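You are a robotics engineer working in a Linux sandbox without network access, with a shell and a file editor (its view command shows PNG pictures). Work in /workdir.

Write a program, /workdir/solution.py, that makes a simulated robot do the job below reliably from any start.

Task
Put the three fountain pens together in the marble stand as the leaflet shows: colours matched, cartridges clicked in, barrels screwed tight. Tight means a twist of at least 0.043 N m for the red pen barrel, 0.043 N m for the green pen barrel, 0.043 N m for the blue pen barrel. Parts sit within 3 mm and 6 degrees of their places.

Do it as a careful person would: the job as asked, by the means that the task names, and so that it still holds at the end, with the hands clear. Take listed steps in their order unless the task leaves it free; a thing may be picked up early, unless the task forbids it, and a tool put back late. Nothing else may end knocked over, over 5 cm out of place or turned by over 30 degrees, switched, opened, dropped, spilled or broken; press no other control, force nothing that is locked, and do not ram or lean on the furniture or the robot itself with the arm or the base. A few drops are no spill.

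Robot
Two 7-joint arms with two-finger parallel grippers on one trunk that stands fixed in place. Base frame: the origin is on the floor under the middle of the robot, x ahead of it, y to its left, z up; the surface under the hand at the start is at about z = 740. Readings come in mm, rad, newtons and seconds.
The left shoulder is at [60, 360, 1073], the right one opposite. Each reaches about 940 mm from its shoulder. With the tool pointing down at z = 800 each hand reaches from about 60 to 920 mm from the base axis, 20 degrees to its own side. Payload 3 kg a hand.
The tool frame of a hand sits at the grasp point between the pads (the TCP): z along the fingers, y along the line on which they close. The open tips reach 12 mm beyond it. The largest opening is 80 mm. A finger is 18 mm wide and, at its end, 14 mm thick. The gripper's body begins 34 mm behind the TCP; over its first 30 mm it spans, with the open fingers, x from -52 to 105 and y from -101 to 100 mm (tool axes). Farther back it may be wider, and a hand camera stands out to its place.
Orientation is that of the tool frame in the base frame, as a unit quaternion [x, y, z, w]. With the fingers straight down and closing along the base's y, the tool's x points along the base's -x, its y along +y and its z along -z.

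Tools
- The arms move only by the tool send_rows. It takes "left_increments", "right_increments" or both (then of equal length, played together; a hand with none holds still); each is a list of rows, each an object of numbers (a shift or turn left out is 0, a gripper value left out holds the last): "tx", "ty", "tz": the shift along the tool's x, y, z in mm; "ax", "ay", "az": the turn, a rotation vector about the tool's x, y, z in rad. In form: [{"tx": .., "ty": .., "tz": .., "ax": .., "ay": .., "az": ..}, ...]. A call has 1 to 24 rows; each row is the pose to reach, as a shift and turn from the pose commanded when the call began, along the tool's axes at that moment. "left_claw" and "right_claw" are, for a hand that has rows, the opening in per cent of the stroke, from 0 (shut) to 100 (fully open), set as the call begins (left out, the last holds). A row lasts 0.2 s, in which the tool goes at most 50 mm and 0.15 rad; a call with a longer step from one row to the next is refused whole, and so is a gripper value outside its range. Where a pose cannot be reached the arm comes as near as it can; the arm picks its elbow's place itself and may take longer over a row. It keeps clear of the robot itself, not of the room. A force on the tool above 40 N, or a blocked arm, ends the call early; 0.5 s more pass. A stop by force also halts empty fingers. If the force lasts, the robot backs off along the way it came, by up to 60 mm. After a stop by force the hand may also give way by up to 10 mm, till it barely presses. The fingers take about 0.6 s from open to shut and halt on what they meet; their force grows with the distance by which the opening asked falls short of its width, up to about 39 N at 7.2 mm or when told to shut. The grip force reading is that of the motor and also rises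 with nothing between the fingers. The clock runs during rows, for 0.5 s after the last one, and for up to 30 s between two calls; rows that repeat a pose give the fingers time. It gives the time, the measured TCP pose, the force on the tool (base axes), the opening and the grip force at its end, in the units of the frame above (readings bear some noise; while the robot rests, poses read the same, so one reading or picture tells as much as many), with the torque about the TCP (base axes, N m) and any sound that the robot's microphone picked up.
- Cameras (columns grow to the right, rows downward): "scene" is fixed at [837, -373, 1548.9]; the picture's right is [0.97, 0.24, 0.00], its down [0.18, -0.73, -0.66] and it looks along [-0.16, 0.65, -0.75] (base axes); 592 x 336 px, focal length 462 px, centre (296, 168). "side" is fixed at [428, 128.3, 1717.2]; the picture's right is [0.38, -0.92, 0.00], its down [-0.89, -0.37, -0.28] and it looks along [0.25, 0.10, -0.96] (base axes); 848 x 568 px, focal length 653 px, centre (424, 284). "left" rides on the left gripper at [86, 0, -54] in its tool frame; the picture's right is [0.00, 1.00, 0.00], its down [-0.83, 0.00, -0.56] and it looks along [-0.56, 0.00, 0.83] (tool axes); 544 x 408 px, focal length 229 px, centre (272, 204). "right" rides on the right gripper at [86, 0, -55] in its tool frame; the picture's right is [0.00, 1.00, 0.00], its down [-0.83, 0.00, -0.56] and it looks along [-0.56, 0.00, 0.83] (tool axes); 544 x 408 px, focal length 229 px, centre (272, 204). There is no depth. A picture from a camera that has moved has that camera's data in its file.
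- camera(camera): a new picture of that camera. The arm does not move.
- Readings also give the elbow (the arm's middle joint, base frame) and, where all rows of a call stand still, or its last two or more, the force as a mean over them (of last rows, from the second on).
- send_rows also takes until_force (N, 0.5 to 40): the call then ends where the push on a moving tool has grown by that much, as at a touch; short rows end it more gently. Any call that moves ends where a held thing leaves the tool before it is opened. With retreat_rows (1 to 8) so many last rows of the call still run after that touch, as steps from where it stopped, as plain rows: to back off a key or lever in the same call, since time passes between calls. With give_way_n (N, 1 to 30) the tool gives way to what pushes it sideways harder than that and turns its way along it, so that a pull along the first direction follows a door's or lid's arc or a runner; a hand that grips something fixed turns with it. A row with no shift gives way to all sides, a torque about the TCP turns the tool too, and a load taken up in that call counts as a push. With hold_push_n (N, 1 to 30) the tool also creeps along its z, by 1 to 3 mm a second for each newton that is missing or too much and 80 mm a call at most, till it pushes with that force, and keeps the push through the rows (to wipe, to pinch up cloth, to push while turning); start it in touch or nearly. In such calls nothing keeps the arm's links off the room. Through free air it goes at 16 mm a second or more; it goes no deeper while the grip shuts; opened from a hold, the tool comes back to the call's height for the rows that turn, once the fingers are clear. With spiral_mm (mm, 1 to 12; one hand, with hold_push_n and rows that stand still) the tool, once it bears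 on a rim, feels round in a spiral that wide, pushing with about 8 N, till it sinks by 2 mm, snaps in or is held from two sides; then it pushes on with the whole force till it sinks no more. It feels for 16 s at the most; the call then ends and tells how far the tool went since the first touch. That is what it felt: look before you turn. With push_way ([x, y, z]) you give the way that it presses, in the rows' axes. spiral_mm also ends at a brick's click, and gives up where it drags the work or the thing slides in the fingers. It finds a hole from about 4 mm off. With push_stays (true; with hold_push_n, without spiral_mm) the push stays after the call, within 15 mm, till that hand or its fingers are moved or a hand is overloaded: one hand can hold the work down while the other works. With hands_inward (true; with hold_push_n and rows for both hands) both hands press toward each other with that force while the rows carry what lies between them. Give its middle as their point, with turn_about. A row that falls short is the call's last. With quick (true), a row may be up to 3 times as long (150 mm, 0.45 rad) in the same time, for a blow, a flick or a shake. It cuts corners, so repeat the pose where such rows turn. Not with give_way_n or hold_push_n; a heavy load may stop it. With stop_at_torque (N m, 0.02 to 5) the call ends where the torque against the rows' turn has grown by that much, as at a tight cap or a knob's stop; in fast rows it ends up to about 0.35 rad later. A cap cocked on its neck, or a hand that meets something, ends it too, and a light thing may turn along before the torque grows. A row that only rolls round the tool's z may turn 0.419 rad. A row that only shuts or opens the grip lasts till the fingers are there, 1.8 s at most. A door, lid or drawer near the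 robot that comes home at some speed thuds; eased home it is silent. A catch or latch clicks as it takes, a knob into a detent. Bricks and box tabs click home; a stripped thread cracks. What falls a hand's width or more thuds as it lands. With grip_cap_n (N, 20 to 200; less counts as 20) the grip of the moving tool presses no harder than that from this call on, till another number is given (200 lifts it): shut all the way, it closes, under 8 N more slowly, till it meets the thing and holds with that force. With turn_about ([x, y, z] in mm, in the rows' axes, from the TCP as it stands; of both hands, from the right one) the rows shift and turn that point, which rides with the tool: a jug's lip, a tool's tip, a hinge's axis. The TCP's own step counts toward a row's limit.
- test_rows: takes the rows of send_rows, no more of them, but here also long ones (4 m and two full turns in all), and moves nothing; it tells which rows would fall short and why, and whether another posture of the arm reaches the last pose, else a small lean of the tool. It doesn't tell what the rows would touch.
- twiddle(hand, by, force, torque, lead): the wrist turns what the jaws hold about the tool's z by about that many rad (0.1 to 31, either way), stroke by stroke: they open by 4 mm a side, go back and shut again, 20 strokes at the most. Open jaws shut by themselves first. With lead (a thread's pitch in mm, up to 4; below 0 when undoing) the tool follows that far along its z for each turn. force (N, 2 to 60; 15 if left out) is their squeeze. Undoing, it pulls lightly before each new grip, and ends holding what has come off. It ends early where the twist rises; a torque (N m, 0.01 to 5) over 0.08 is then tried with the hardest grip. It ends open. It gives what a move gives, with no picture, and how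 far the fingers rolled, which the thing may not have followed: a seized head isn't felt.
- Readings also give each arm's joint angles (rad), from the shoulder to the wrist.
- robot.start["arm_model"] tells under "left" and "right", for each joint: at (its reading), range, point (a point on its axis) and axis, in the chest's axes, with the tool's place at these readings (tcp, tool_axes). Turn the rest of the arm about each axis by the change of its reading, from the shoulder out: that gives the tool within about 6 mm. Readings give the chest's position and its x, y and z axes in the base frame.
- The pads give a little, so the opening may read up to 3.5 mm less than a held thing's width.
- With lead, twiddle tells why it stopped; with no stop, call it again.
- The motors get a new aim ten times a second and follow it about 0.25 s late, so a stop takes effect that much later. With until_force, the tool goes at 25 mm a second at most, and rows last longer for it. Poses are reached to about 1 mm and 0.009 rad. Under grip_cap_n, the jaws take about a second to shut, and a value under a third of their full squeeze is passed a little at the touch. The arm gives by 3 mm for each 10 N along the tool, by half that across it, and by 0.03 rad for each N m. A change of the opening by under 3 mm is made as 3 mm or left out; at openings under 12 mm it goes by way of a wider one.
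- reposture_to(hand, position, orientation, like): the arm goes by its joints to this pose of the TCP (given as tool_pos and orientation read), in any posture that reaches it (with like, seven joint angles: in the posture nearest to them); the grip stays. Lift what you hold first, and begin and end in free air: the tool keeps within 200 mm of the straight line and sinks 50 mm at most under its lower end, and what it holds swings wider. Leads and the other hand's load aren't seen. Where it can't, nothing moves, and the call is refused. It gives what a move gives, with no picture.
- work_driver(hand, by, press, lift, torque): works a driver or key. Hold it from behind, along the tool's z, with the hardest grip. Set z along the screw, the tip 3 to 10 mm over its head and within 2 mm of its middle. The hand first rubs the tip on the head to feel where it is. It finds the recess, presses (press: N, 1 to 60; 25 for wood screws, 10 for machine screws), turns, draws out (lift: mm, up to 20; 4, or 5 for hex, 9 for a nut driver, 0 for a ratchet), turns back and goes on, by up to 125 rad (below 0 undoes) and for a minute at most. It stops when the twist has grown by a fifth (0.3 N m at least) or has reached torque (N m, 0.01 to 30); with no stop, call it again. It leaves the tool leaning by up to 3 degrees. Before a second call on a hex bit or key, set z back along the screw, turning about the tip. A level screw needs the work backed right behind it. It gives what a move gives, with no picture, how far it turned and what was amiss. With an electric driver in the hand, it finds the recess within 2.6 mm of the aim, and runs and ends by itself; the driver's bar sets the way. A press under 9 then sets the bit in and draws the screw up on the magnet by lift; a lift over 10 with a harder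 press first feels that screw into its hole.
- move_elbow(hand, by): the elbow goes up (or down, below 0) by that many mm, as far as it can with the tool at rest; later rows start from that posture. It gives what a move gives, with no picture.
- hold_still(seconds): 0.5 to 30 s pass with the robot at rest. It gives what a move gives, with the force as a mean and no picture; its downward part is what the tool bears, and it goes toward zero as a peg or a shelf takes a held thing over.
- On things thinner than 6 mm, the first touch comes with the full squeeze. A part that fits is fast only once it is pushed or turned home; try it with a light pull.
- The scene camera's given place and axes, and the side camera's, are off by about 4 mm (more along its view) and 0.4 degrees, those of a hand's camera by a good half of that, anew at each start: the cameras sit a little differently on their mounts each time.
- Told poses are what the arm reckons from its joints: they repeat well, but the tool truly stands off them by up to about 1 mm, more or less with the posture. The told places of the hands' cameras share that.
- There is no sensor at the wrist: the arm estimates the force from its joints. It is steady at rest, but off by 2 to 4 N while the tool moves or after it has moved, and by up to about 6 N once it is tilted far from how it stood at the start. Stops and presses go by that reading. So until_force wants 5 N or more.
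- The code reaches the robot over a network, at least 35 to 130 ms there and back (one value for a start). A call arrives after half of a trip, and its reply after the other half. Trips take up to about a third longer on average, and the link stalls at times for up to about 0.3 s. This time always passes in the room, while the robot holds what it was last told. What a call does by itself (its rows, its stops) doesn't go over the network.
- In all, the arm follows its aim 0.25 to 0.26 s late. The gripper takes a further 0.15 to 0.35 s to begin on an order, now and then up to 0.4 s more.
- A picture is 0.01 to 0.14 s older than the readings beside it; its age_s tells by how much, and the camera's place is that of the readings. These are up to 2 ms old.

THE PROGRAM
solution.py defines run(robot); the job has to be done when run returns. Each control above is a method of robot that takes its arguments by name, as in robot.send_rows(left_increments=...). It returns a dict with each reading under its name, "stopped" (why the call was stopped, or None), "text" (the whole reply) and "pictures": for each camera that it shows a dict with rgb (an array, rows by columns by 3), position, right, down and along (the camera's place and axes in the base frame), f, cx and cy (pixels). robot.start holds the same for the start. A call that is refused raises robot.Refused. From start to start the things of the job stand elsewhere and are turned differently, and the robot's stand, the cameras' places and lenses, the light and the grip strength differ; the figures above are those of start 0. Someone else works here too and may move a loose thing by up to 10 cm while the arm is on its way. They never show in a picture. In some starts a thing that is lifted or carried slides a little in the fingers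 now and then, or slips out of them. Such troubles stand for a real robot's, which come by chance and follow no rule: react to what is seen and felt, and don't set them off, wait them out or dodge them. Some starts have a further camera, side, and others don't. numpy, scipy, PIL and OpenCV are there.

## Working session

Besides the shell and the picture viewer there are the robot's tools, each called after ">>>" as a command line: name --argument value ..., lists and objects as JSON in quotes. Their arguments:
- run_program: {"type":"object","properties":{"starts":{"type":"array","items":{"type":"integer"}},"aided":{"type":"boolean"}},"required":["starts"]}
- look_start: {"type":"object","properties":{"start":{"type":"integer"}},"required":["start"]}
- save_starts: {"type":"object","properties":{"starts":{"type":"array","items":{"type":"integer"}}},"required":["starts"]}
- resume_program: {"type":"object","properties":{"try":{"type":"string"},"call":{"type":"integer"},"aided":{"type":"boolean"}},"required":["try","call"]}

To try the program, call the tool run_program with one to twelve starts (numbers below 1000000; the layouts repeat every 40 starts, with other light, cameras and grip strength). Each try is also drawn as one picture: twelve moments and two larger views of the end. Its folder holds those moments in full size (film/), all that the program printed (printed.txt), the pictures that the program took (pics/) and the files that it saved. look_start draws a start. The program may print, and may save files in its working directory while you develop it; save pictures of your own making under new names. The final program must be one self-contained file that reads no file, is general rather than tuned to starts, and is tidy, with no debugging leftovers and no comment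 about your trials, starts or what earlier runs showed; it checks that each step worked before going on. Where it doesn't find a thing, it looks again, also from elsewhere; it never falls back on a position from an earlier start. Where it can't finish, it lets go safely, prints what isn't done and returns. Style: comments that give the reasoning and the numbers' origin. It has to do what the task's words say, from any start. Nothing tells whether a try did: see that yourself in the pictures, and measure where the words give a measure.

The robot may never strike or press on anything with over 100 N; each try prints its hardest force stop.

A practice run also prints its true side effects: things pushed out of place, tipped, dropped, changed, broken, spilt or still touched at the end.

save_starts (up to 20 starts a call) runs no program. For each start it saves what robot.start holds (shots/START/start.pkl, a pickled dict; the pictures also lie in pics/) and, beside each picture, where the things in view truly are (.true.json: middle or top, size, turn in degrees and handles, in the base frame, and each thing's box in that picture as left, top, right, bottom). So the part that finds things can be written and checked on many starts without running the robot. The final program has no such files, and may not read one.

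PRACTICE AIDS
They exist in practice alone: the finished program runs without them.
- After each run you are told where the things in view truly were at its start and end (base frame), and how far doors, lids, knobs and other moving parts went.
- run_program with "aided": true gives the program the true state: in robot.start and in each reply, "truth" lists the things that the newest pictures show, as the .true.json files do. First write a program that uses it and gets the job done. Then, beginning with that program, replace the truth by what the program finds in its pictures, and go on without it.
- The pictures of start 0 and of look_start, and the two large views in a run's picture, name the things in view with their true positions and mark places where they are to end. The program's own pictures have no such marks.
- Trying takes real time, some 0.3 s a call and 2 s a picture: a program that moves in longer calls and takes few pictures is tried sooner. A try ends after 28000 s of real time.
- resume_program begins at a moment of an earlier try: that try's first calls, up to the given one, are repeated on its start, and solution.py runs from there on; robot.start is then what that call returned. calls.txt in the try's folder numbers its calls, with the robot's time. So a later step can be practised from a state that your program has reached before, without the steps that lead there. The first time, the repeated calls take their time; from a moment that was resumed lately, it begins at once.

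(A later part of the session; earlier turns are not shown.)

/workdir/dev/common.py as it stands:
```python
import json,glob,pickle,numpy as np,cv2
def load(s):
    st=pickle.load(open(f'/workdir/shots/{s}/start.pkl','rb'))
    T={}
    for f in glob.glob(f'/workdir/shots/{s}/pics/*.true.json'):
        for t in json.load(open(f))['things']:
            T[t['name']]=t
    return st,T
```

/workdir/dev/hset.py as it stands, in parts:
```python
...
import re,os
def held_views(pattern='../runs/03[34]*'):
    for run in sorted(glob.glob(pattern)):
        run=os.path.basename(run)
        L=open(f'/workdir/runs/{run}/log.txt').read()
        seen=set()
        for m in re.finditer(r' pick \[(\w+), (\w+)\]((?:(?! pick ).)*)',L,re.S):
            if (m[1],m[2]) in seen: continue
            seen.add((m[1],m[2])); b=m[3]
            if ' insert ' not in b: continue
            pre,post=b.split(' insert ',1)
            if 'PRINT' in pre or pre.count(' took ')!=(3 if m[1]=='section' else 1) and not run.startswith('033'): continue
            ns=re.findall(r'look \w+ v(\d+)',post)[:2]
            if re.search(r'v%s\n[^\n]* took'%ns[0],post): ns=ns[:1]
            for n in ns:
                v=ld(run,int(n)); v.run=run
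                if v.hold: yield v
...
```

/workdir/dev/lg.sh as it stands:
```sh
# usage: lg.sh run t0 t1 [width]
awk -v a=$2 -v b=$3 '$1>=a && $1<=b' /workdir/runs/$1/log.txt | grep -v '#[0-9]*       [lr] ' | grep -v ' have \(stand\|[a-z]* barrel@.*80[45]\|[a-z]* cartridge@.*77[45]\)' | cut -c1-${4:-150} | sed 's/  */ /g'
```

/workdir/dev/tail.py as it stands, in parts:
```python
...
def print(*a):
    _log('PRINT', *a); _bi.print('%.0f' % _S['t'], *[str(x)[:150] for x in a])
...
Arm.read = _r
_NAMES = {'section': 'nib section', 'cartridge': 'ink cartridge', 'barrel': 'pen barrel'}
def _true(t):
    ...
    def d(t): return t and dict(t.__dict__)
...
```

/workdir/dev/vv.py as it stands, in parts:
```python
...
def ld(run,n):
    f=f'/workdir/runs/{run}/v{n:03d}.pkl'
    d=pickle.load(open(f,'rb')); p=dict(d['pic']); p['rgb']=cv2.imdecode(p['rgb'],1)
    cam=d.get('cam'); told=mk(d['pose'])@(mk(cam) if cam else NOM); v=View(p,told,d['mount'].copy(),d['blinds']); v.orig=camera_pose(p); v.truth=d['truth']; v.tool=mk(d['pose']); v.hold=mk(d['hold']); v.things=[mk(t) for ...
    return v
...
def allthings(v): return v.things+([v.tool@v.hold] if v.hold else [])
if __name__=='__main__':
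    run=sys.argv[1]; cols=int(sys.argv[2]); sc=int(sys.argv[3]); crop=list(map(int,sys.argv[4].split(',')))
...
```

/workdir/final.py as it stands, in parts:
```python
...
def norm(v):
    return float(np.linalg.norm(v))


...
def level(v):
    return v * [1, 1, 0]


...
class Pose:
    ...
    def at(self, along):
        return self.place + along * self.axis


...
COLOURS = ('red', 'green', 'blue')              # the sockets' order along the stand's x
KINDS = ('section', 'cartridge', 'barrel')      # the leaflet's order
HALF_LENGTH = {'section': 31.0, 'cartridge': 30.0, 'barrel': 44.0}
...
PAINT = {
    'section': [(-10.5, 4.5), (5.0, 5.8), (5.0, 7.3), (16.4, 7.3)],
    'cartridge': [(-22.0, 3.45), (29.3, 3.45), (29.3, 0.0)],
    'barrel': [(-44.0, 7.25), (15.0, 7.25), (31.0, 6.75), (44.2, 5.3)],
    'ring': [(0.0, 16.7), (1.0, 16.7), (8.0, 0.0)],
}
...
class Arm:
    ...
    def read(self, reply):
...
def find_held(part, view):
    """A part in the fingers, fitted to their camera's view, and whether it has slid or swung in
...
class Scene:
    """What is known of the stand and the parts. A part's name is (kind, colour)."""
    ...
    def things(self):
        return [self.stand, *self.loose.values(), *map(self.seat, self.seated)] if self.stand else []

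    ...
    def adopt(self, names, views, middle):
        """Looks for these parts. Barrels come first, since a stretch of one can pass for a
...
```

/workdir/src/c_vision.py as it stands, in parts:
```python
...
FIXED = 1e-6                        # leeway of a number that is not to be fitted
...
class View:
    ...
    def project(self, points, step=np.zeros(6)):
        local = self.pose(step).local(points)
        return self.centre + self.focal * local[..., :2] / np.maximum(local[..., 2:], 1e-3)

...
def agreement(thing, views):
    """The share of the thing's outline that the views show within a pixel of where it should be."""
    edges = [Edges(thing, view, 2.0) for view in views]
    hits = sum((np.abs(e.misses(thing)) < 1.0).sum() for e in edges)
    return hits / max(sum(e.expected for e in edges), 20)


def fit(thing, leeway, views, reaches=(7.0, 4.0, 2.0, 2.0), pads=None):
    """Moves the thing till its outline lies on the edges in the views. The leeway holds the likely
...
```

```bash
cd /workdir; for d in runs/034*; do echo "== $d"; cat $d/printed.txt | cut -c1-200 | head -30; done; ls runs/034_start1002 | head -20
```

```text
== runs/034_start1000
87 the red section did not show in the right hand
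228 the red section did not show in the right hand
247 no hand can bring the red section to its socket
268 no hand can bring the red section to its socket
287 no hand can bring the red section to its socket
306 no hand can bring the red section to its socket
326 no hand can bring the red section to its socket
347 no hand can bring the red section to its socket
368 no hand can bring the red section to its socket
610 the blue section does not go in
657 the blue section is not in its pen
727 no hand can bring the blue section to its socket
744 no hand can bring the blue section to its socket
764 no hand can bring the blue section to its socket
784 no hand can bring the blue section to its socket
805 no hand can bring the blue section to its socket
826 no hand can bring the blue section to its socket
846 no hand can bring the blue section to its socket
1141 not done: red section, blue section, red cartridge, blue cartridge, red barrel, blue barrel
end t=1141 calls=624 pics=122 real=1557 cpu=220
== runs/034_start1001
129 the red section did not show in the right hand
206 the red section is nowhere to be seen
270 the red section is not where it was
418 the blue section is not in its pen
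449 the red section is not where it was
501 something is in the way of the left hand above the blue section
533 the red section is not where it was
577 no hand can bring the blue section to its socket
614 the red section is not where it was
675 something is in the way of the left hand above the blue section
706 the red section is not where it was
767 something is in the way of the left hand at the blue section
798 the red section is not where it was
840 no hand can bring the blue section to its socket
875 the red section is not where it was
1014 the blue section has slipped out of the left hand
1030 no hand can bring the blue section to its socket
1051 no hand can bring the blue section to its socket
1072 no hand can bring the blue section to its socket
1093 no hand can bring the green cartridge to its socket
1114 no hand can bring the green cartridge to its socket
1134 no hand can bring the green cartridge to its socket
1155 no hand can bring the green cartridge to its socket
1175 no hand can bring the green cartridge to its socket
1196 no hand can bring the green cartridge to its socket
1216 no hand can bring the green cartridge to its socket
1236 no hand can bring the green cartridge to its socket
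1257 no hand can bring the green cartridge to its socket
1277 no hand can bring the green cartridge to its socket
1308 not done: red section, blue section, red cartridge, green cartridge, blue cartridge, red barrel, green barrel, blue barrel
== runs/034_start1002
85 the blue section did not show in the right hand
177 the right hand cannot reach [640. 322. 961.]
206 the blue section is not in its pen
219 no hand can bring the blue section to its socket
239 no hand can bring the blue section to its socket
260 no hand can bring the blue section to its socket
278 no hand can bring the blue section to its socket
296 no hand can bring the blue section to its socket
316 no hand can bring the blue section to its socket
336 no hand can bring the blue section to its socket
415 the green section did not show in the right hand
432 no hand can bring the green section to its socket
453 no hand can bring the green section to its socket
473 no hand can bring the green section to its socket
493 no hand can bring the green section to its socket
513 no hand can bring the green section to its socket
534 no hand can bring the green section to its socket
555 no hand can bring the green section to its socket
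575 no hand can bring the green section to its socket
595 no hand can bring the green section to its socket
718 the right hand was stopped: stopped (left hand): the held thing left the tool; the commanded pose is now the measured one
718 the red section has slipped out of the left hand
1022 not done: green section, blue section, green cartridge, blue cartridge, green barrel, blue barrel
end t=1022 calls=582 pics=116 real=1409 cpu=234
== runs/034_start1003
196 the green section is not in its pen
930 all three pens are put together
end t=930 calls=511 pics=76 real=1340 cpu=83
== runs/034_start1004
90 the blue section did not show in the right hand
396 the red section did not show in the right hand
431 the red section is not where it was
502 the left hand shut to 0.0 mm, not on the red section
513 the right hand could not move: it found no way there; nothing moved
518 the right hand could not move: it found no way there; nothing moved
521 the right hand could not move: it found no way there; nothing moved
524 the right hand could not move: it found no way there; nothing moved
528 the right hand could not move: it found no way there; nothing moved
531 the right hand could not move: it found no way there; nothing moved
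535 the right hand could not move: it found no way there; nothing moved
538 the right hand could not move: it found no way there; nothing moved
541 the right hand could not move: it found no way there; nothing moved
545 the right hand could not move: it found no way there; nothing moved
548 the right hand could not move: it found no way there; nothing moved
561 not done: red section, red cartridge, green cartridge, blue cartridge, red barrel, green barrel, blue barrel
end t=561 calls=351 pics=48 real=781 cpu=76
== runs/034_start1005
923 all three pens are put together
end t=923 calls=494 pics=73 real=1443 cpu=68
== runs/034_start1006
169 the red section did not show in the right hand
204 no hand can bring the red section to its socket
222 no hand can bring the red section to its socket
243 no hand can bring the red section to its socket
265 no hand can bring the red section to its socket
286 no hand can bring the red section to its socket
306 no hand can bring the red section to its socket
325 no hand can bring the red section to its socket
345 no hand can bring the red section to its socket
366 no hand can bring the red section to its socket
1029 not done: red section, red cartridge, red barrel
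end t=1029 calls=517 pics=87 real=1474 cpu=148
== runs/034_start1008
93 the red section did not show in the right hand
186 the right hand cannot reach [640. 294. 993.]
219 the right hand cannot reach [640. 290. 972.]
247 the right hand cannot reach [640. 292. 975.]
271 the right hand cannot reach [640. 301. 994.]
405 the red section does not go in
461 the left hand shut to 0.0 mm, not on the red section
511 the left hand shut to 0.0 mm, not on the red section
645 the green section is not where it was
705 the right hand shut to 0.0 mm, not on the green section
737 the left hand could not move: it found no way there; nothing moved
762 the left hand could not move: it found no way there; nothing moved
838 no hand can bring the green section to its socket
872 the green section is not where it was
908 the green section is not where it was
944 the green section is not where it was
979 the green section is not where it was
1012 the green section is not where it was
1246 not done: red section, green section, red cartridge, green cartridge, red barrel, green barrel
end t=1246 calls=746 pics=135 real=1601 cpu=210
== runs/034_start1010
962 all three pens are put together
end t=962 calls=514 pics=73 real=1435 cpu=76
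== runs/034_start1011
121 the red section is not where it was
1008 all three pens are put together
end t=1008 calls=537 pics=80 real=1495 cpu=78
== runs/034_start1012
73 the right hand cannot reach [655. 295. 984.]
197 the red section did not show in the right hand
417 the green section is not in its pen
500 the right hand cannot reach [648. 314. 984.]
546 the right hand cannot reach [680. 294. 985.]
568 the right hand cannot reach [680. 286. 992.]
620 the blue section does not go in
665 the blue section is not where it was
774 the right hand cannot reach [680. 298. 977.]
796 the right hand cannot reach [681. 289. 993.]
1532 all three pens are put together
end t=1532 calls=884 pics=147 real=1964 cpu=145
== runs/034_start1056
206 the green section is not in its pen
379 no hand can bring the green cartridge to its socket
395 no hand can bring the green cartridge to its socket
413 no hand can bring the green cartridge to its socket
431 no hand can bring the green cartridge to its socket
449 no hand can bring the green cartridge to its socket
467 no hand can bring the green cartridge to its socket
484 no hand can bring the green cartridge to its socket
502 no hand can bring the green cartridge to its socket
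519 no hand can bring the green cartridge to its socket
536 no hand can bring the green cartridge to its socket
864 the blue barrel found nothing to rest on
903 the blue barrel found nothing to rest on
1127 not done: green cartridge, green barrel, blue barrel
end t=1127 calls=693 pics=167 real=1805 cpu=155
calls.txt
errs.txt
film
film.png
log.txt
pics
printed.txt
solution.py
v001.pkl
v002.pkl
v003.pkl
v004.pkl
v005.pkl
v006.pkl
v007.pkl
v008.pkl
v009.pkl
v010.pkl
v011.pkl
v012.pkl
```

```bash
cd /workdir; cp final_v4.py solution.py; awk '$1>=640 && $1<=790' runs/034_start1002/log.txt | grep -v ' have ' | cut -c1-230 | sed 's/  */ /g' | head -90
```

```text
 640.5 #355 l repo [] [573.4 203.7 908.3] z[-30. -33. -89.] x[-86. 50. 11.] F [ 2.3 -0.4 -0.9] Mz -0.19 w 13.8 elb 312.9 q4 2.06
 642.4 #356 l repo [] [598.5 148.4 946.7] z[-39. -75. -54.] x[-58. 65. -49.] F [1.5 1.2 1.7] Mz -0.32 w 13.8 elb 320.1 q4 1.85
 644.3 #357 l repo [] [ 640.9 122.7 1018.9] z[-34. -94. 0.] x[ -0. -0. -100.] F [3.3 3. 0.2] Mz -0.37 w 13.8 elb 333.1 q4 1.68
 644.3 #358 look left v86
 644.3 #358 hold red section@[10. 0.1 3.2]/[-100. -0. 0.] agree 0.95 
 645.2 #359 r send [1, 32.5] [ 400. -230. 1083.2] z[ 0. 0. -100.] x[-100. -0. -0.] F [-1. 0.6 0.2] Mz -0.07 w 26.2 elb -356.9 q4 2.60
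 647.4 #360 r repo [] [ 427.9 -92.3 1045.7] z[-23. 63. -74.] x[-83. -53. -19.] F [-2.1 -0.1 -1.2] Mz -0.27 w 26.2 elb -356.9 q4 2.48
 649.4 #361 r repo [] [ 504.5 5.5 1033.9] z[ -9. 96. -28.] x[-56. -28. -78.] F [-3.5 0.7 0.4] Mz -0.51 w 26.2 elb -307.0 q4 2.29
 651.3 #362 r repo [] [617.9 60.4 998.4] z[34. 94. -0.] x[ -0. -0. -100.] F [-2.7 -1.2 1.4] Mz -0.41 w 26.2 elb -243.8 q4 2.05
 654.3 #363 r send [6, 8.0] [638.1 116.2 997.7] z[34. 94. -0.] x[ -0. -0. -100.] F [-3.3 -0.8 1.6] Mz -0.5 w 26.2 elb -219.0 q4 1.87
 655.4 #364 r send [1, 0.0] [638.7 116. 997.9] z[34. 94. -0.] x[ -0. -0. -100.] F [-1.6 -0.4 1.5] Mz -0.52 w 8.9 elb -219.0 q4 1.87
 655.4 #364 took red section@[-11.1 0. 3.7]/[-100. 0. -0.]
 656.6 #365 l send [1, 32.5] [ 640.7 123. 1019.1] z[-34. -94. 0.] x[ 0. 0. -100.] F [ 2. 1.3 -0.3] Mz -0.34 w 25.9 elb 333.1 q4 1.68
 657.5 #366 l send [2] [ 661.3 178.9 1018.9] z[-34. -94. 0.] x[ 0. 0. -100.] F [2.8 0.4 1.5] Mz -0.48 w 25.9 elb 355.1 q4 1.57
 657.5 #366 hand_over right hand [[16.10, 0.00], [18.10, 0.00], [30.00, 0.00], [32.00, 0.00]..10]
 657.5 #366 -> plan_meeting [638.6 116.4 998. ] z[34. 94. -0.] x[ -0. -0. -100.] 0.6s
 657.5 #367 look right v87
 657.5 #367 took red section@[-5.3 0. 3.8]/[-97. 0. 26.]
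 657.5 #367 hold red section@[-5.3 0. 3.8]/[-97. 0. 26.] agree 0.30 
 660.0 #368 l send [1, 32.5] [ 661.4 179. 1018.8] z[-34. -94. 0.] x[ 0. 0. -100.] F [2.4 1.7 1. ] Mz -0.33 w 25.9 elb 355.1 q4 1.57
 660.9 #369 l send [2] [ 661.5 179.2 1081.2] z[-34. -94. -0.] x[ -0. 0. -100.] F [3.5 1.9 0.1] Mz -0.49 w 25.9 elb 358.9 q4 1.58
 662.1 #370 l repo [] [ 656.6 165.8 1081.1] z[-41. -81. -43.] x[ 3. 46. -89.] F [2.3 0.5 0.5] Mz -0.43 w 25.9 elb 333.9 q4 1.50
 663.4 #371 l repo [] [ 652.4 153. 1082. ] z[-34. -53. -78.] x[ 18. 77. -61.] F [2.5 0.4 0.1] Mz -0.28 w 25.9 elb 317.1 q4 1.54
 664.6 #372 l repo [] [ 647.7 140.2 1081.6] z[ -9. -25. -96.] x[ 32. 91. -27.] F [ 1. -0.7 -0.1] Mz -0.06 w 25.9 elb 304.9 q4 1.72
 667.6 #373 l send [6, 8.0] [ 641.9 124.7 1023.6] z[ -9. -25. -96.] x[ 32. 91. -27.] F [0.7 0.5 1.8] Mz 0.05 w 25.9 elb 296.1 q4 1.81
 668.7 #374 l send [1, 0.0] [ 641.6 124.9 1023.9] z[ -9. -25. -96.] x[ 32. 91. -27.] F [-0.7 0.7 1.3] Mz 0.03 w 14.0 elb 296.1 q4 1.81
 668.7 #374 took red section@[ 0.1 0. 21.5]/[ -0. -0. -100.]
 669.9 #375 r send [1, 32.5] [638.6 116.3 998. ] z[34. 94. 0.] x[ 0. 0. -100.] F [-2.5 -0.2 1.2] Mz -0.5 w 25.7 elb -219.0 q4 1.87
 670.8 #376 r send [2] [618.6 60.3 998.3] z[34. 94. 0.] x[ 0. 0. -100.] F [-0.8 1.6 0.5] Mz -0.28 w 25.7 elb -245.1 q4 2.05
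 670.8 #376 insert left hand [729.9 333. 819.6] z[ 0. 0. -100.] x[-87. -50. -0.]
 672.8 #377 r repo [] [ 504. 5.8 1034. ] z[ -9. 96. -28.] x[-56. -28. -78.] F [-2.8 1.8 -0.9] Mz -0.52 w 25.7 elb -306.1 q4 2.29
 674.9 #378 r repo [] [ 427.3 -92.6 1045.4] z[-23. 63. -74.] x[-83. -53. -19.] F [-1.3 2.2 -0.6] Mz -0.21 w 25.7 elb -360.0 q4 2.48
 677.0 #379 r repo [] [ 399.8 -230.3 1083.5] z[ 0. 0. -100.] x[-100. 0. 0.] F [-0.3 1.2 -0.6] Mz -0.12 w 25.7 elb -357.9 q4 2.60
 679.3 #380 l repo [] [687.3 228.5 971.5] z[ -3. -13. -99.] x[-77. 63. -6.] F [-1.2 0.2 -0.7] Mz 0.14 w 14.0 elb 306.0 q4 1.81
 681.6 #381 l repo [] [730.4 332.7 921.8] z[ 0. 0. -100.] x[-87. -50. -0.] F [ 2.3 -2.4 -1.1] Mz -0.13 w 14.0 elb 327.1 q4 1.71
 681.6 #382 look left v88
 681.6 #382 took red section@[ 3. 0. 10.7]/[-17. -0. -99.]
 681.6 #382 hold red section@[ 3. 0.1 10.7]/[-17. -0. -99.] agree 0.67 
 681.6 #382 hand_over left hand [[-11.00, 1.57], [-13.00, 1.57], [-15.00, 1.57], [10.00, 1.57]..8]
 681.6 #382 -> plan_meeting [ 640. 278.8 1020.1] z[ 0. -17. -99.] x[ -0. 99. -17.] 0.7s
 685.5 #383 l repo [] [685.6 306.1 970.2] z[ -0. -8. -100.] x[-87. 49. -4.] F [ 0.3 0.6 -0.5] Mz 0.02 w 14.0 elb 333.1 q4 1.88
 687.6 #384 l repo [] [ 640.2 278.5 1020.4] z[ -0. -17. -98.] x[ 0. 98. -17.] F [ 0.5 0.7 -0.6] Mz -0.15 w 14.0 elb 342.2 q4 2.01
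 687.6 #385 look left v89
 687.6 #385 hold red section@[ 2.8 -0. 10.8]/[-17. 0. -99.] agree 0.61 
 688.6 #386 r send [1, 32.5] [ 400.2 -230.1 1083.3] z[ -0. 0. -100.] x[-100. -0. -0.] F [-0.6 -0.3 -0.6] Mz -0.26 w 25.7 elb -357.9 q4 2.60
 690.6 #387 r repo [] [ 450.8 -46.9 1040.6] z[-23. 60. -77.] x[-82. -55. -18.] F [-2.7 -0.1 0.4] Mz -0.34 w 25.7 elb -342.0 q4 2.36
 692.6 #388 r repo [] [ 533.7 99.7 1022.9] z[-21. 92. -35.] x[-52. -40. -76.] F [-3.5 0.1 0.6] Mz -0.54 w 25.7 elb -247.0 q4 1.97
 694.3 #389 r repo [] [640.5 216.1 995.2] z[ -0. 100. -0.] x[ -1. -0. -100.] F [-4.3 -0.7 0.1] Mz -0.59 w 25.7 elb -179.0 q4 1.45
 697.3 #390 r send [7, 8.0] [639.8 275.9 993.5] z[ 0. 100. -0.] x[ 0. -0. -100.] F [-4.2 -0.6 -0.5] Mz -0.68 w 25.7 elb -155.0 q4 1.23
 698.4 #391 r send [1, 0.0] [640.1 276. 994.6] z[ -0. 100. -0.] x[ 0. -0. -100.] F [-2. 0.1 1.1] Mz -0.65 w 8.9 elb -155.0 q4 1.23
 698.4 #391 took red section@[-14.7 -0. 3.6]/[-100. -0. 0.]
 699.6 #392 l send [1, 32.5] [ 639.9 278.3 1020. ] z[ -0. -17. -99.] x[ 0. 99. -17.] F [ 1.6 0.3 -0.5] Mz -0.1 w 26.2 elb 342.2 q4 2.01
 700.5 #393 l send [2] [ 639.7 288.9 1078.9] z[ -0. -17. -99.] x[ 0. 99. -17.] F [ 3.8 -0.1 -1.1] Mz -0.24 w 26.2 elb 348.1 q4 1.93
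 700.5 #393 hand_over right hand [[16.10, 0.00], [18.10, 0.00], [30.00, 0.00], [32.00, 0.00]..10]
 700.5 #393 -> plan_meeting [640.2 276.1 994.4] z[ 0. 100. -0.] x[ -0. -0. -100.] 0.7s
 700.5 #394 look right v90
 700.5 #394 took red section@[-16.6 -0. 0.4]/[-98. -0. -19.]
 700.5 #394 hold red section@[-16.6 -0. 0.4]/[-98. -0. -19.] agree 0.30 
 703.0 #395 l send [1, 32.5] [ 640.1 288.9 1079.7] z[ -0. -17. -99.] x[ 0. 99. -17.] F [ 3. -0.5 -1.6] Mz -0.13 w 26.2 elb 348.1 q4 1.93
 703.8 #396 l send [1] [ 640.1 289. 1089.2] z[ -0. -17. -99.] x[ 0. 99. -17.] F [ 0.9 1.3 -0.9] Mz -0.2 w 26.2 elb 349.0 q4 1.91
 705.1 #397 l repo [] [ 640.4 261.9 1089.1] z[ -0. 19. -98.] x[-0. 98. 19.] F [ 0.9 -0.1 0.4] Mz 0.04 w 26.2 elb 330.1 q4 1.85
 708.0 #398 l send [7, 8.0] [ 639.9 272.5 1030.8] z[ -0. 18. -98.] x[-0. 98. 18.] F [ 0.4 0.3 -0.1] Mz 0.08 w 26.2 elb 324.1 q4 1.95
 709.2 #399 l send [1, 0.0] [ 639.7 272.4 1030.7] z[ -0. 18. -98.] x[-0. 98. 18.] F [-0.3 0.9 -0.1] Mz 0.09 w 13.5 elb 324.1 q4 1.95
 709.2 #399 took red section@[ 0.4 0. 19.9]/[ -0. -0. -100.]
 710.7 #400 r send [1, 32.5] [640. 275.9 994.4] z[ 0. 100. -0.] x[ -0. -0. -100.] F [-3.8 -0.1 1. ] Mz -0.63 w 25.9 elb -155.0 q4 1.23
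 711.8 #401 r send [2] [640. 215.7 994.3] z[ 0. 100. -0.] x[ 0. -0. -100.] F [-2.8 1.1 -1.1] Mz -0.52 w 25.9 elb -178.9 q4 1.45
 711.8 #401 insert left hand [730.1 333.1 818. ] z[ 0. 0. -100.] x[-87. -50. -0.]
 713.6 #402 r repo [] [ 532.7 99.6 1021.2] z[-20. 91. -35.] x[-51. -40. -76.] F [-2.9 1.1 0. ] Mz -0.47 w 25.9 elb -248.0 q4 1.98
 715.6 #403 r repo [] [ 451.5 -48. 1039.2] z[-22. 59. -78.] x[-82. -55. -19.] F [-2.9 0. -0.1] Mz -0.37 w 25.9 elb -345.0 q4 2.36
 717.8 #404 r repo [] [ 400.2 -228.1 1083.2] z[ -0. 1. -100.] x[-100. -1. 0.] F [-0.1 1.1 0.4] Mz -0.13 w 25.9 elb -360.0 q4 2.60 heard: thud stopped (left hand): the held thing left the tool; the commanded pose i
 717.8 #404 PRINT the right hand was stopped: stopped (left hand): the held thing left the tool; the commanded pose is now the measured one
 717.8 #405 PRINT the red section has slipped out of the left hand
 719.3 #406 r send [1, 32.5] [ 400.3 -228.1 1083.1] z[ -0. 1. -100.] x[-100. -1. 0.] F [0.1 0.8 0.4] Mz -0.13 w 25.9 elb -360.0 q4 2.60
 720.1 #407 r send [1] [ 400.3 -228.1 1083.1] z[ -0. 1. -100.] x[-100. -1. 0.] F [0. 1. 0.5] Mz -0.14 w 25.9 elb -360.0 q4 2.60
 720.1 #407 survey
 722.6 #408 l repo [] [ 580.7 290.2 1050.9] z[ -0. -0. -100.] x[-99. 13. 0.] F [ 0.5 -0.2 0.7] Mz -0.05 w 0.0 elb 354.2 q4 2.17
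 722.6 #409 look left v91
 724.8 #410 l repo [] [ 630.2 283.5 1010.9] z[ -0. 0. -100.] x[-68. -74. 0.] F [ 0.5 0.3 -1.1] Mz -0.01 w 0.0 elb 333.0 q4 2.05
 724.8 #411 look left v92
 726.9 #412 l repo [] [ 630.1 283.3 1011. ] z[ -0. 0. -100.] x[-99. 13. 0.] F [-0.6 -0.1 -2. ] Mz 0.02 w 0.0 elb 336.1 q4 2.05
 729.1 #413 l repo [] [ 630.5 283.8 1011.2] z[ 0. 0. -100.] x[-46. 89. 0.] F [ 0.5 -1. -0.6] Mz 0.07 w 0.0 elb 339.1 q4 2.05
 729.1 #414 look left v93
 729.1 #414 pick [section, red]
 729.1 #414 -> plan_fetch [left hand, [10.1 1.8 12.2] z[-96. -17. -21.] x[ 20. 4. -98.]] 1.1s
 738.8 #415 l send [1, 32.5] [ 630.5 283.8 1011.3] z[ 0. 0. -100.] x[-46. 89. 0.] F [ 0.5 -1. -0.7] Mz 0.06 w 25.9 elb 339.1 q4 2.05
 740.3 #416 l repo [] [639.2 245.8 887.3] z[ 17. 20. -96.] x[-2. 98. 20.] F [ 1.6 -0.6 -1.9] Mz 0.14 w 25.9 elb 302.0 q4 2.15
 740.3 #417 look left v94
 740.3 #417 confirm OK red section@[651.3 270. 748.9]/[ -2. -100. 1.] moved [-0. 0.6 0. ] a 0.90 l 0.51 
 740.3 #417 confirm OK red section@[651.3 270. 748.9]/[ -2. -100. 1.] moved [-0. 0. 0.] a 0.90 l 0.51 
 745.8 #418 l send [4, 8.0] [649.2 258.2 782.5] z[ 17. 19. -97.] x[-1. 98. 20.] F [-0.1 -0.2 -1.2] Mz 0.11 w 25.9 elb 286.1 q4 2.09
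```

```bash
cd /workdir; sh dev/lg.sh 034_start1011 0 175 200 | head -60
```

```text
 0.0 #0 survey
 10.6 #4 look left v1
 12.6 #6 look left v2
 16.8 #9 look left v3
 16.8 #9 calibrate left hand
 21.1 #11 look left v4
 23.6 #13 look left v5
 26.1 #15 look left v6
 26.1 #15 mount [-0.2 -1.9 0.4] [-0.2 -1.8 -1. ]
 26.1 #15 have red section@[615.7 348.5 761.7]/[-98. 19. -0.] 
 26.1 #15 have green section@[600.5 450.6 761.7]/[99. 11. -0.] 
 26.1 #15 have blue section@[605. 400. 761.7]/[100. 9. -0.] 
 26.1 #15 pick [section, blue]
 26.1 #15 -> plan_fetch [left hand, [ 3.4 -0. 10. ] z[-100. 0. -0.] x[ 0. -0. -100.]] 1.3s
 39.6 #19 look left v7
 39.6 #19 confirm OK blue section@[604.7 400.2 761.8]/[100. 8. 0.] moved [-0.4 0.2 0.1] a 0.68 l 1.00 
 39.6 #19 confirm OK blue section@[604.6 400.2 761.9]/[100. 7. 0.] moved [-0.1 0. 0.1] a 0.68 l 1.00 
 44.1 #21 look left v8
 44.1 #21 confirm OK blue section@[604.2 400.4 761.9]/[100. 8. 0.] moved [-0.4 0.1 0.2] a 0.57 l 1.00 
 47.0 #23 took blue section@[9.9 0. 3.7]/[-100. 0. -0.]
 48.8 #24 hand_over left hand [[-11.00, 1.57], [-13.00, 1.57], [-15.00, 1.57], [10.00, 1.57]..8]
 48.8 #24 -> plan_meeting [ 681.3 83.5 1018.9] z[-34. -94. -0.] x[ 0. 0. -100.] 0.8s
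 56.1 #28 look left v9
 56.1 #28 hold blue section@[9.8 0. 3.6]/[-100. -0. -0.] agree 0.77 
 67.6 #34 took blue section@[-10.8 -0. 3.2]/[-100. 0. -0.]
 69.9 #36 hand_over right hand [[16.10, 0.00], [18.10, 0.00], [30.00, 0.00], [32.00, 0.00]..10]
 69.9 #36 -> plan_meeting [678.7 76.5 997.8] z[34. 94. -1.] x[ 0. -1. -100.] 0.9s
 69.9 #37 look right v10
 69.9 #37 hold blue section@[-11.1 0. 2.8]/[-100. 0. -0.] agree 0.50 
 81.9 #44 took blue section@[-0. -0. 19.6]/[ -0. -0. -100.]
 84.0 #46 insert left hand [802.1 293.6 817. ] z[ 0. 0. -100.] x[-97. -26. -0.]
 93.9 #52 look left v11
 93.9 #52 hold blue section@[ 0.2 0.1 18.8]/[ -1. -0. -100.] agree 0.78 
 93.9 #52 mouth [802.1 293.5 802.6] off [0. 0. 5.]
 97.2 #54 look left v12
 97.2 #54 hold blue section@[ 0.4 0. 18.7]/[ -1. -0. -100.] agree 0.72 
 97.2 #54 mouth [801.6 293.9 802.5] off [0. 0. 5.]
 102.7 #55 let_go left hand [section, blue]
 104.8 #58 look left v13
 104.8 #58 confirm OK blue section@[801.8 293.8 797.9]/[ 1. 0. 100.] moved [ 0. -0. 0.6] a 0.53 l 1.00 
 104.8 #58 pick [section, red]
 104.8 #58 -> plan_fetch [left hand, [ 4.8 -0.4 10. ] z[-100. 9. -0.] x[ 0. -0. -100.]] 1.1s
 116.3 #63 look left v14
 116.3 #63 confirm OK red section@[615.6 348.1 761.7]/[-98. 22. -0.] moved [-0. -0.5 -0. ] a 0.48 l 0.82 
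 116.3 #63 confirm OK red section@[615.7 348.1 761.7]/[-98. 21. -0.] moved [ 0. 0.1 -0. ] a 0.50 l 0.82 
 120.8 #65 look left v15
 120.8 #65 confirm NO red section@[618.5 348.1 761.7]/[-98. 19. -0.] moved [ 2.8 -0.1 0. ] a 0.23 l 0.72 
 120.8 #65 PRINT the red section is not where it was
 124.3 #69 survey
 130.9 #73 look left v16
 133.1 #75 look left v17
 137.3 #78 look left v18
 137.3 #78 have green section@[600.6 449.4 762. ]/[99. 12. -0.] 
 137.3 #78 have red section@[609.3 348.1 762. ]/[100. 7. 0.] 
 137.3 #78 have blue section@[802.1 293.2 797.7]/[ 0. 0. 100.] 
 137.3 #78 pick [section, red]
 137.3 #78 -> plan_fetch [left hand, [ 3.4 -0. 10. ] z[-100. 0. -0.] x[ 0. -0. -100.]] 1.3s
 148.3 #81 look left v19
 148.3 #81 confirm OK red section@[608.1 349.1 762.1]/[100. 7. 0.] moved [-1.2 1. 0.1] a 0.60 l 0.92 
 148.3 #81 confirm OK red section@[608.1 349.1 762.2]/[100. 8. 0.] moved [-0. 0.1 0.1] a 0.60 l 0.93 
```

```bash
cd /workdir/dev; cat > hs3.py <<'E'
from hset import *
rows=[]
for v in held_views():
    h=v.tool@v.hold; half=HALF_LENGTH[h.kind]
    s=fit(h,np.array([1,.3,1.5,.005,.015,FIXED]),[v],(12.,7.,4.,2.,2.))
    s0=PAINT[h.kind][0][0]
    px=v.project(np.array([s.at(s0),h.at(s0)])); d=px[0]-px[1]
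    m,sl=find_held(h,v); pm=v.project(np.array([m.at(s0)]))[0]-px[1]
    rows.append((v.run,v.n,str(h),d,agreement(s,[v]),sl,agreement(m,[v]),pm))
for k in KINDS:
    r=[x for x in rows if k in x[2]]; d=np.array([x[3] for x in r]); print(k,len(r),d.mean(0),d.std(0),d.min(0),d.max(0))
for x in rows:
    if x[5] or abs(x[3]).max()>2.5: print(*[('%.2f'%y if isinstance(y,float) else y) for y in x])
E
time python3 hs3.py
```

```text
section 93 [0.07 0.22] [0.19 1.89] [-0.47 -2.95] [0.52 7.35]
cartridge 113 [0.06 0.57] [0.2  0.88] [-0.54 -1.59] [0.53 2.74]
barrel 114 [0.14 0.03] [0.56 0.66] [-1.16 -1.55] [1.65 2.24]
033_start1009 24 red section [-0.06  5.21] 0.77 False 0.77 [-0.06  5.21]
033_start1009 25 red section [-0.03  5.21] 0.77 False 0.77 [-0.03  5.21]
033_start1009 29 green section [0.09 7.35] 0.77 False 0.77 [0.09 7.35]
033_start1009 30 green section [0.   7.21] 0.86 False 0.86 [0.   7.21]
033_start1016 46 blue section [ 0.08 -2.91] 0.85 False 0.85 [ 0.08 -2.91]
033_start1016 47 blue section [ 0.16 -2.95] 0.85 False 0.85 [ 0.16 -2.95]
033_start1017 14 green section [0.12 2.5 ] 0.85 False 0.85 [0.12 2.5 ]
033_start1017 15 green section [0.32 2.59] 0.83 False 0.83 [0.32 2.59]
033_start1019 19 blue section [0.5  2.78] 0.80 False 0.80 [0.5  2.78]
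033_start1019 20 blue section [0.21 2.8 ] 0.78 False 0.78 [0.21 2.8 ]
033_start1020 60 blue barrel [0.36 0.48] 0.69 True 0.70 [ 0.48 -5.15]
033_start1023 40 blue barrel [-0.15 -0.38] 0.62 True 0.64 [-0.4  -6.87]
033_start1035 9 red section [-0.35  2.72] 0.93 False 0.93 [-0.35  2.72]
033_start1035 10 red section [0.02 2.99] 0.82 False 0.82 [0.02 2.99]
034_start1000 49 green section [-0.06  0.36] 0.71 True 0.78 [-0.49  3.89]
034_start1011 49 green cartridge [-0.16  2.51] 0.93 False 0.93 [-0.16  2.51]
034_start1012 92 red cartridge [0.26 0.39] 0.91 True 0.95 [ 0.34 -0.15]
034_start1012 110 green cartridge [0.11 2.74] 0.97 False 0.97 [0.11 2.74]
034_start1012 111 green cartridge [0.03 2.74] 0.96 False 0.96 [0.03 2.74]
034_start1056 100 blue barrel [-0.17  0.98] 0.79 True 0.83 [-0.11 -3.22]
real	0m35.614s
user	0m34.553s
sys	0m0.294s
```

```bash
cd /workdir; sh dev/lg.sh 033_start1009 100 420 170 | grep -v have | head -70
```

```text
 106.5 #63 survey
 108.0 #65 look right v19
 110.1 #67 look right v20
 114.3 #70 look right v21
 114.3 #70 pick [section, red]
 114.3 #70 -> plan_fetch [right hand, [ 4.8 0.4 10. ] z[-100. -9. -0.] x[ 0. 0. -100.]] 1.0s
 122.8 #73 look right v22
 122.8 #73 confirm OK red section@[ 693.4 -104.2 761.1]/[ 65. -76. 0.] moved [-2.2 0.5 0.1] a 0.85 l 0.93 
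 127.3 #75 look right v23
 127.3 #75 confirm OK red section@[ 693.1 -102.8 763. ]/[ 65. -76. 0.] moved [-0.3 1.4 0.3] a 0.85 l 0.99 
 130.2 #77 took red section@[10.1 0. 5.1]/[-100. 0. -0.]
 132.0 #78 hand_over right hand [[-11.00, 1.57], [-13.00, 1.57], [-15.00, 1.57], [10.00, 1.57]..6]
 132.0 #78 -> plan_meeting [ 556.8 -203.9 1019.1] z[64. 77. -0.] x[ -0. -0. -100.] 0.5s
 152.4 #87 took red section@[-11. -0. 3.6]/[-100. -0. -0.]
 154.5 #89 hand_over left hand [[19.02, 0.42], [21.02, 0.42], [30.00, 0.00], [32.00, 0.00]..7]
 154.5 #89 -> plan_meeting [ 640. -236.3 998.1] z[ 0. -100. -0.] x[ -0. 0. -100.] 0.6s
 173.4 #99 took red section@[ 7.5 -0. 20.6]/[-41. 0. -91.]
 175.4 #101 insert right hand [ 860.9 -200. 820.3] z[ 41. 0. -91.] x[-91. 0. -41.]
 185.4 #107 look right v24
 185.4 #107 hold red section@[ 6.2 -0. 18.4]/[-41. 0. -91.] agree 0.77 
 185.4 #107 mouth [ 862.3 -199.2 803.9] off [0. 0. 5.]
 188.7 #109 look right v25
 188.7 #109 hold red section@[ 6.2 -0. 18.4]/[-41. 0. -91.] agree 0.77 
 188.7 #109 mouth [ 861.6 -199.2 803.8] off [0. 0. 5.]
 194.4 #110 let_go right hand [section, red]
 196.4 #113 look right v26
 196.4 #113 confirm OK red section@[ 861.7 -199. 799. ]/[ -0. -1. 100.] moved [ 0. -0. -0.2] a 0.68 l 1.00 
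 196.4 #113 pick [section, green]
 196.4 #113 -> plan_fetch [right hand, [ 9.1 2.4 10. ] z[-97. -26. -0.] x[ 0. 0. -100.]] 0.9s
 202.4 #116 look right v27
 202.4 #116 confirm OK green section@[768.2 -38.1 762.9]/[ 66. -75. 0.] moved [-0.9 1.5 0.1] a 0.97 l 1.00 
 207.2 #118 look right v28
 207.2 #118 confirm OK green section@[767. -36.6 763.6]/[ 65. -76. 0.] moved [-1.2 1.5 0.1] a 0.78 l 1.00 
 210.1 #120 took green section@[9.8 0. 9.6]/[-100. -0. 0.]
 211.9 #121 hand_over right hand [[-11.00, 1.57], [-13.00, 1.57], [-15.00, 1.57], [10.00, 1.57]..6]
 211.9 #121 -> plan_meeting [ 553.8 -207.3 1018.8] z[64. 77. 0.] x[ 0. 0. -100.] 0.5s
 231.3 #130 took green section@[-11.3 0. 3.9]/[-100. -0. -0.]
 233.4 #132 hand_over left hand [[16.10, 0.00], [18.10, 0.00], [30.00, 0.00], [32.00, 0.00]..7]
 233.4 #132 -> plan_meeting [ 640. -236.1 997.7] z[ 0. -100. -0.] x[ -0. 0. -100.] 0.5s
 250.8 #141 took green section@[ 0.3 0. 19.1]/[ -0. 0. -100.]
 252.9 #143 insert right hand [ 794.1 -203.9 818.4] z[ 0. 0. -100.] x[-100. 0. -0.]
 261.6 #148 look right v29
 261.6 #148 hold green section@[-1.1 0. 15.6]/[ -0. -0. -100.] agree 0.77 
 261.6 #148 mouth [ 795.3 -205.3 803.1] off [0. 0. 5.]
 264.9 #150 look right v30
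 264.9 #150 hold green section@[-0.9 0. 15.5]/[ -0. 0. -100.] agree 0.86 
 264.9 #150 mouth [ 795.2 -205. 802.1] off [0. 0. 5.]
 270.2 #151 let_go right hand [section, green]
 272.3 #154 look right v31
 272.3 #154 confirm OK green section@[ 795.2 -205.4 796.6]/[ 0. -0. 100.] moved [0. 0.1 0.3] a 0.42 l 0.99 
 272.3 #154 pick [section, blue]
 272.3 #154 -> plan_fetch [right hand, [ 3.4 -0. 10. ] z[-100. 0. -0.] x[ 0. -0. -100.]] 1.3s
 279.3 #157 look right v32
 279.3 #157 confirm OK blue section@[730.6 -70.9 762.9]/[ 66. -75. 0.] moved [-1.1 1.5 0.1] a 0.93 l 1.00 
 283.8 #159 look right v33
 283.8 #159 confirm OK blue section@[731.8 -71.9 760.9]/[ 63. -77. 0.] moved [ 1.2 -1. 0.2] a 0.72 l 0.97 
 286.7 #161 took blue section@[10.3 0. 3.8]/[-100. -0. -0.]
 288.5 #162 hand_over right hand [[-11.00, 1.57], [-13.00, 1.57], [-15.00, 1.57], [10.00, 1.57]..6]
 288.5 #162 -> plan_meeting [ 557.6 -202.9 1019.3] z[64. 77. -0.] x[ -0. -0. -100.] 0.6s
 308.1 #171 took blue section@[-10.6 -0. 3.2]/[-100. 0. -0.]
 310.2 #173 hand_over left hand [[16.10, 0.00], [18.10, 0.00], [30.00, 0.00], [32.00, 0.00]..7]
 310.2 #173 -> plan_meeting [ 640. -236.8 998.4] z[ 0. -100. -0.] x[ -0. 0. -100.] 0.6s
 327.9 #182 took blue section@[-0.3 -0. 19.9]/[ -0. 0. -100.]
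 330.1 #184 insert right hand [ 727.1 -211.5 816.4] z[ 0. 0. -100.] x[-100. 0. -0.]
 338.9 #189 look right v34
 338.9 #189 hold blue section@[ 0.4 0.1 20.6]/[ -1. -0. -100.] agree 0.82 
 338.9 #189 mouth [ 727.7 -211.6 802.3] off [0. 0. 5.]
 342.1 #191 look right v35
 342.1 #191 hold blue section@[ 0.5 0. 20.5]/[ -1. -0. -100.] agree 0.86 
 342.1 #191 mouth [ 727.1 -211.6 802.9] off [0. 0. 5.]
```

```bash
cd /workdir/dev; cat > sv.py <<'E'
from vv import *
from common import load
import os,re
NM={'section':'nib section','cartridge':'ink cartridge','barrel':'pen barrel'}
def survey_views(run):
    L=open(f'/workdir/runs/{run}/log.txt').read()
    pre=L[:L.index(' have ')]; ns=[int(n) for n in re.findall(r'look \w+ v(\d+)',pre)]
    nxt=ld(run,ns[-1]+1); V=[ld(run,n) for n in ns]
    for v in V: v.mount=nxt.mount if v.hand==nxt.hand else v.mount
    return V,nxt.things[0]
if __name__=='__main__':
  for run in sorted(glob.glob(sys.argv[1] if len(sys.argv)>1 else '../runs/03[34]*')):
    run=os.path.basename(run); S,T=load(int(run.split('start')[1])%40)
    V,stand=survey_views(run)
    sc=Scene(); sc.stand=stand; t0=time.time()
    sc.adopt(list(itertools.product(KINDS,COLOURS)),V,stand.place)
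    out=[]
    for k,c in itertools.product(KINDS,COLOURS):
        t=T.get(f'{c} {NM[k]}'); p=sc.loose.get((k,c))
        if not p: out.append(' MISS'); continue
        if not t: out.append('  ?  '); continue
        e=norm(level(p.place-np.array(t['centre'])))
        out.append('%4.1f/%.2f'%(e,agreement(p,V))+('!' if e>4 else ''))
    print(run[-4:],len(V),*out,'%.0fs'%(time.time()-t0),'lum %.0f'%V[0].rgb.mean())
E
python3 sv.py
```

```text
1007 6  0.5/0.85  1.5/0.76  1.4/0.86  0.7/0.92  0.6/0.98  0.2/0.80  0.4/0.74  0.4/0.75  0.2/0.76 4s lum 122
1009 6  1.4/0.70  1.4/0.72  1.4/0.79  MISS  MISS  0.4/0.95  MISS  0.7/0.77  1.2/0.62 4s lum 118
1015 6  0.8/0.85  0.7/0.92  0.3/0.87  2.3/0.92  2.4/0.79  2.1/0.95  2.2/0.85  1.3/0.92  2.3/0.86 3s lum 138
1016 6  1.3/0.62  2.0/0.80  2.2/0.79  0.8/1.00  1.4/0.88  1.0/1.00  1.3/0.76  0.7/0.82  0.3/0.70 4s lum 130
1017 6  2.3/0.86  1.3/0.87  1.3/0.93  1.3/0.93  1.1/0.87  1.4/1.00  1.6/0.91  0.8/0.93  1.4/0.91 4s lum 131
1018 6  2.9/0.88  0.9/0.84  1.0/0.94  0.4/0.99  0.4/0.93  0.7/0.93  0.5/0.68  0.5/0.62  0.5/0.52 4s lum 116
1019 6  1.2/0.79  1.1/0.91  1.4/0.84  1.2/0.91  1.2/0.83  0.9/0.99  1.2/0.92  1.1/0.92  1.4/0.92 4s lum 133
1020 6  0.8/0.67  1.7/0.80  1.6/0.90  1.2/0.96  1.0/0.63  0.4/0.98  1.4/0.74  0.2/0.49  0.4/0.56 4s lum 144
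1021 6  1.4/0.89  0.1/0.92  0.6/0.90  0.7/0.99  1.5/0.93  0.4/0.98  0.8/0.94  0.4/0.89  0.5/0.90 4s lum 143
1022 6  1.3/0.76  1.3/0.74  0.3/0.91  1.0/1.00  1.5/0.92  1.2/0.95  1.6/0.76  0.6/0.57  1.0/0.55 4s lum 140
1023 6  4.1/0.84!  4.1/0.72!  5.6/0.97!  1.9/0.97  1.0/0.92  0.8/0.99  0.3/0.81  1.4/0.76  0.6/0.84 4s lum 122
1035 6  1.5/0.67  0.4/0.73  1.2/0.80  0.6/0.99  1.0/0.80  0.6/0.89  1.0/0.70  0.2/0.67  0.7/0.65 4s lum 118
1000 6  1.0/0.90  1.3/0.81  0.2/1.00  0.9/0.99  0.9/0.85  0.7/0.92  0.3/0.75  0.5/0.64  0.3/0.60 4s lum 137
1001 6  0.9/0.83  0.5/0.85  0.4/0.81  0.4/0.93  0.7/0.65  0.5/0.85  0.4/0.59  0.5/0.89  0.8/0.56 4s lum 111
1002 6  0.3/0.84  0.5/0.84  0.8/0.84  0.9/1.00  0.7/0.70  0.3/0.91  2.2/0.56  1.0/0.79  1.5/0.55 6s lum 136
1003 6  1.6/0.77  2.4/0.86  1.6/0.88  0.6/0.98  0.8/0.81  0.1/1.00  1.0/0.84  0.8/0.75  1.6/0.74 3s lum 132
1004 6  0.2/0.79  0.9/0.81  0.5/0.76  0.7/0.97  0.4/0.99  0.6/0.98  0.3/0.92  1.0/0.90  0.3/0.89 3s lum 116
1005 6  0.7/0.78  1.6/0.84  1.8/0.80  0.9/0.92  0.7/0.92  1.2/0.98  1.1/0.73  0.4/0.82  1.0/0.79 3s lum 144
1006 6  0.7/0.88  1.0/0.77  0.5/0.94  0.3/0.80  0.6/0.94  0.4/0.68  0.5/0.76  0.5/0.59  0.4/0.66 4s lum 122
1008 6  0.5/0.86  0.7/0.77  0.4/0.96  0.8/0.86  0.6/0.88  1.0/1.00  0.2/0.76  0.9/0.72  1.6/0.64 4s lum 138
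1010 6  0.2/0.85  1.2/0.81  0.3/0.93  0.8/0.63  1.6/0.81  0.9/0.84  1.5/0.54  0.4/0.64  0.9/0.56 4s lum 155
1011 6  6.8/0.58!  0.8/0.86  0.0/0.63  3.4/0.94  2.0/0.64  3.1/0.93  0.8/0.69  0.7/0.78  0.9/0.66 5s lum 123
1012 6  1.4/0.67  1.5/0.77  1.3/0.88  1.1/1.00  MISS  0.8/0.89  1.0/0.63  0.8/0.46  MISS 6s lum 119
1056 6  1.0/0.72  1.0/0.74  1.3/0.85  1.3/0.99  MISS  1.5/0.88  1.3/0.78  0.8/0.58  1.0/0.54 5s lum 114
```

```bash
cd /workdir/dev; python3 vv.py 034_start1012 3 1 0,0,544,408 1 2 3 4 5 6; cp m.png m0.png;  python3 vv.py 034_start1011 3 1 0,0,544,408 1 2 3 4 5 6
```

```text
(no output)
```

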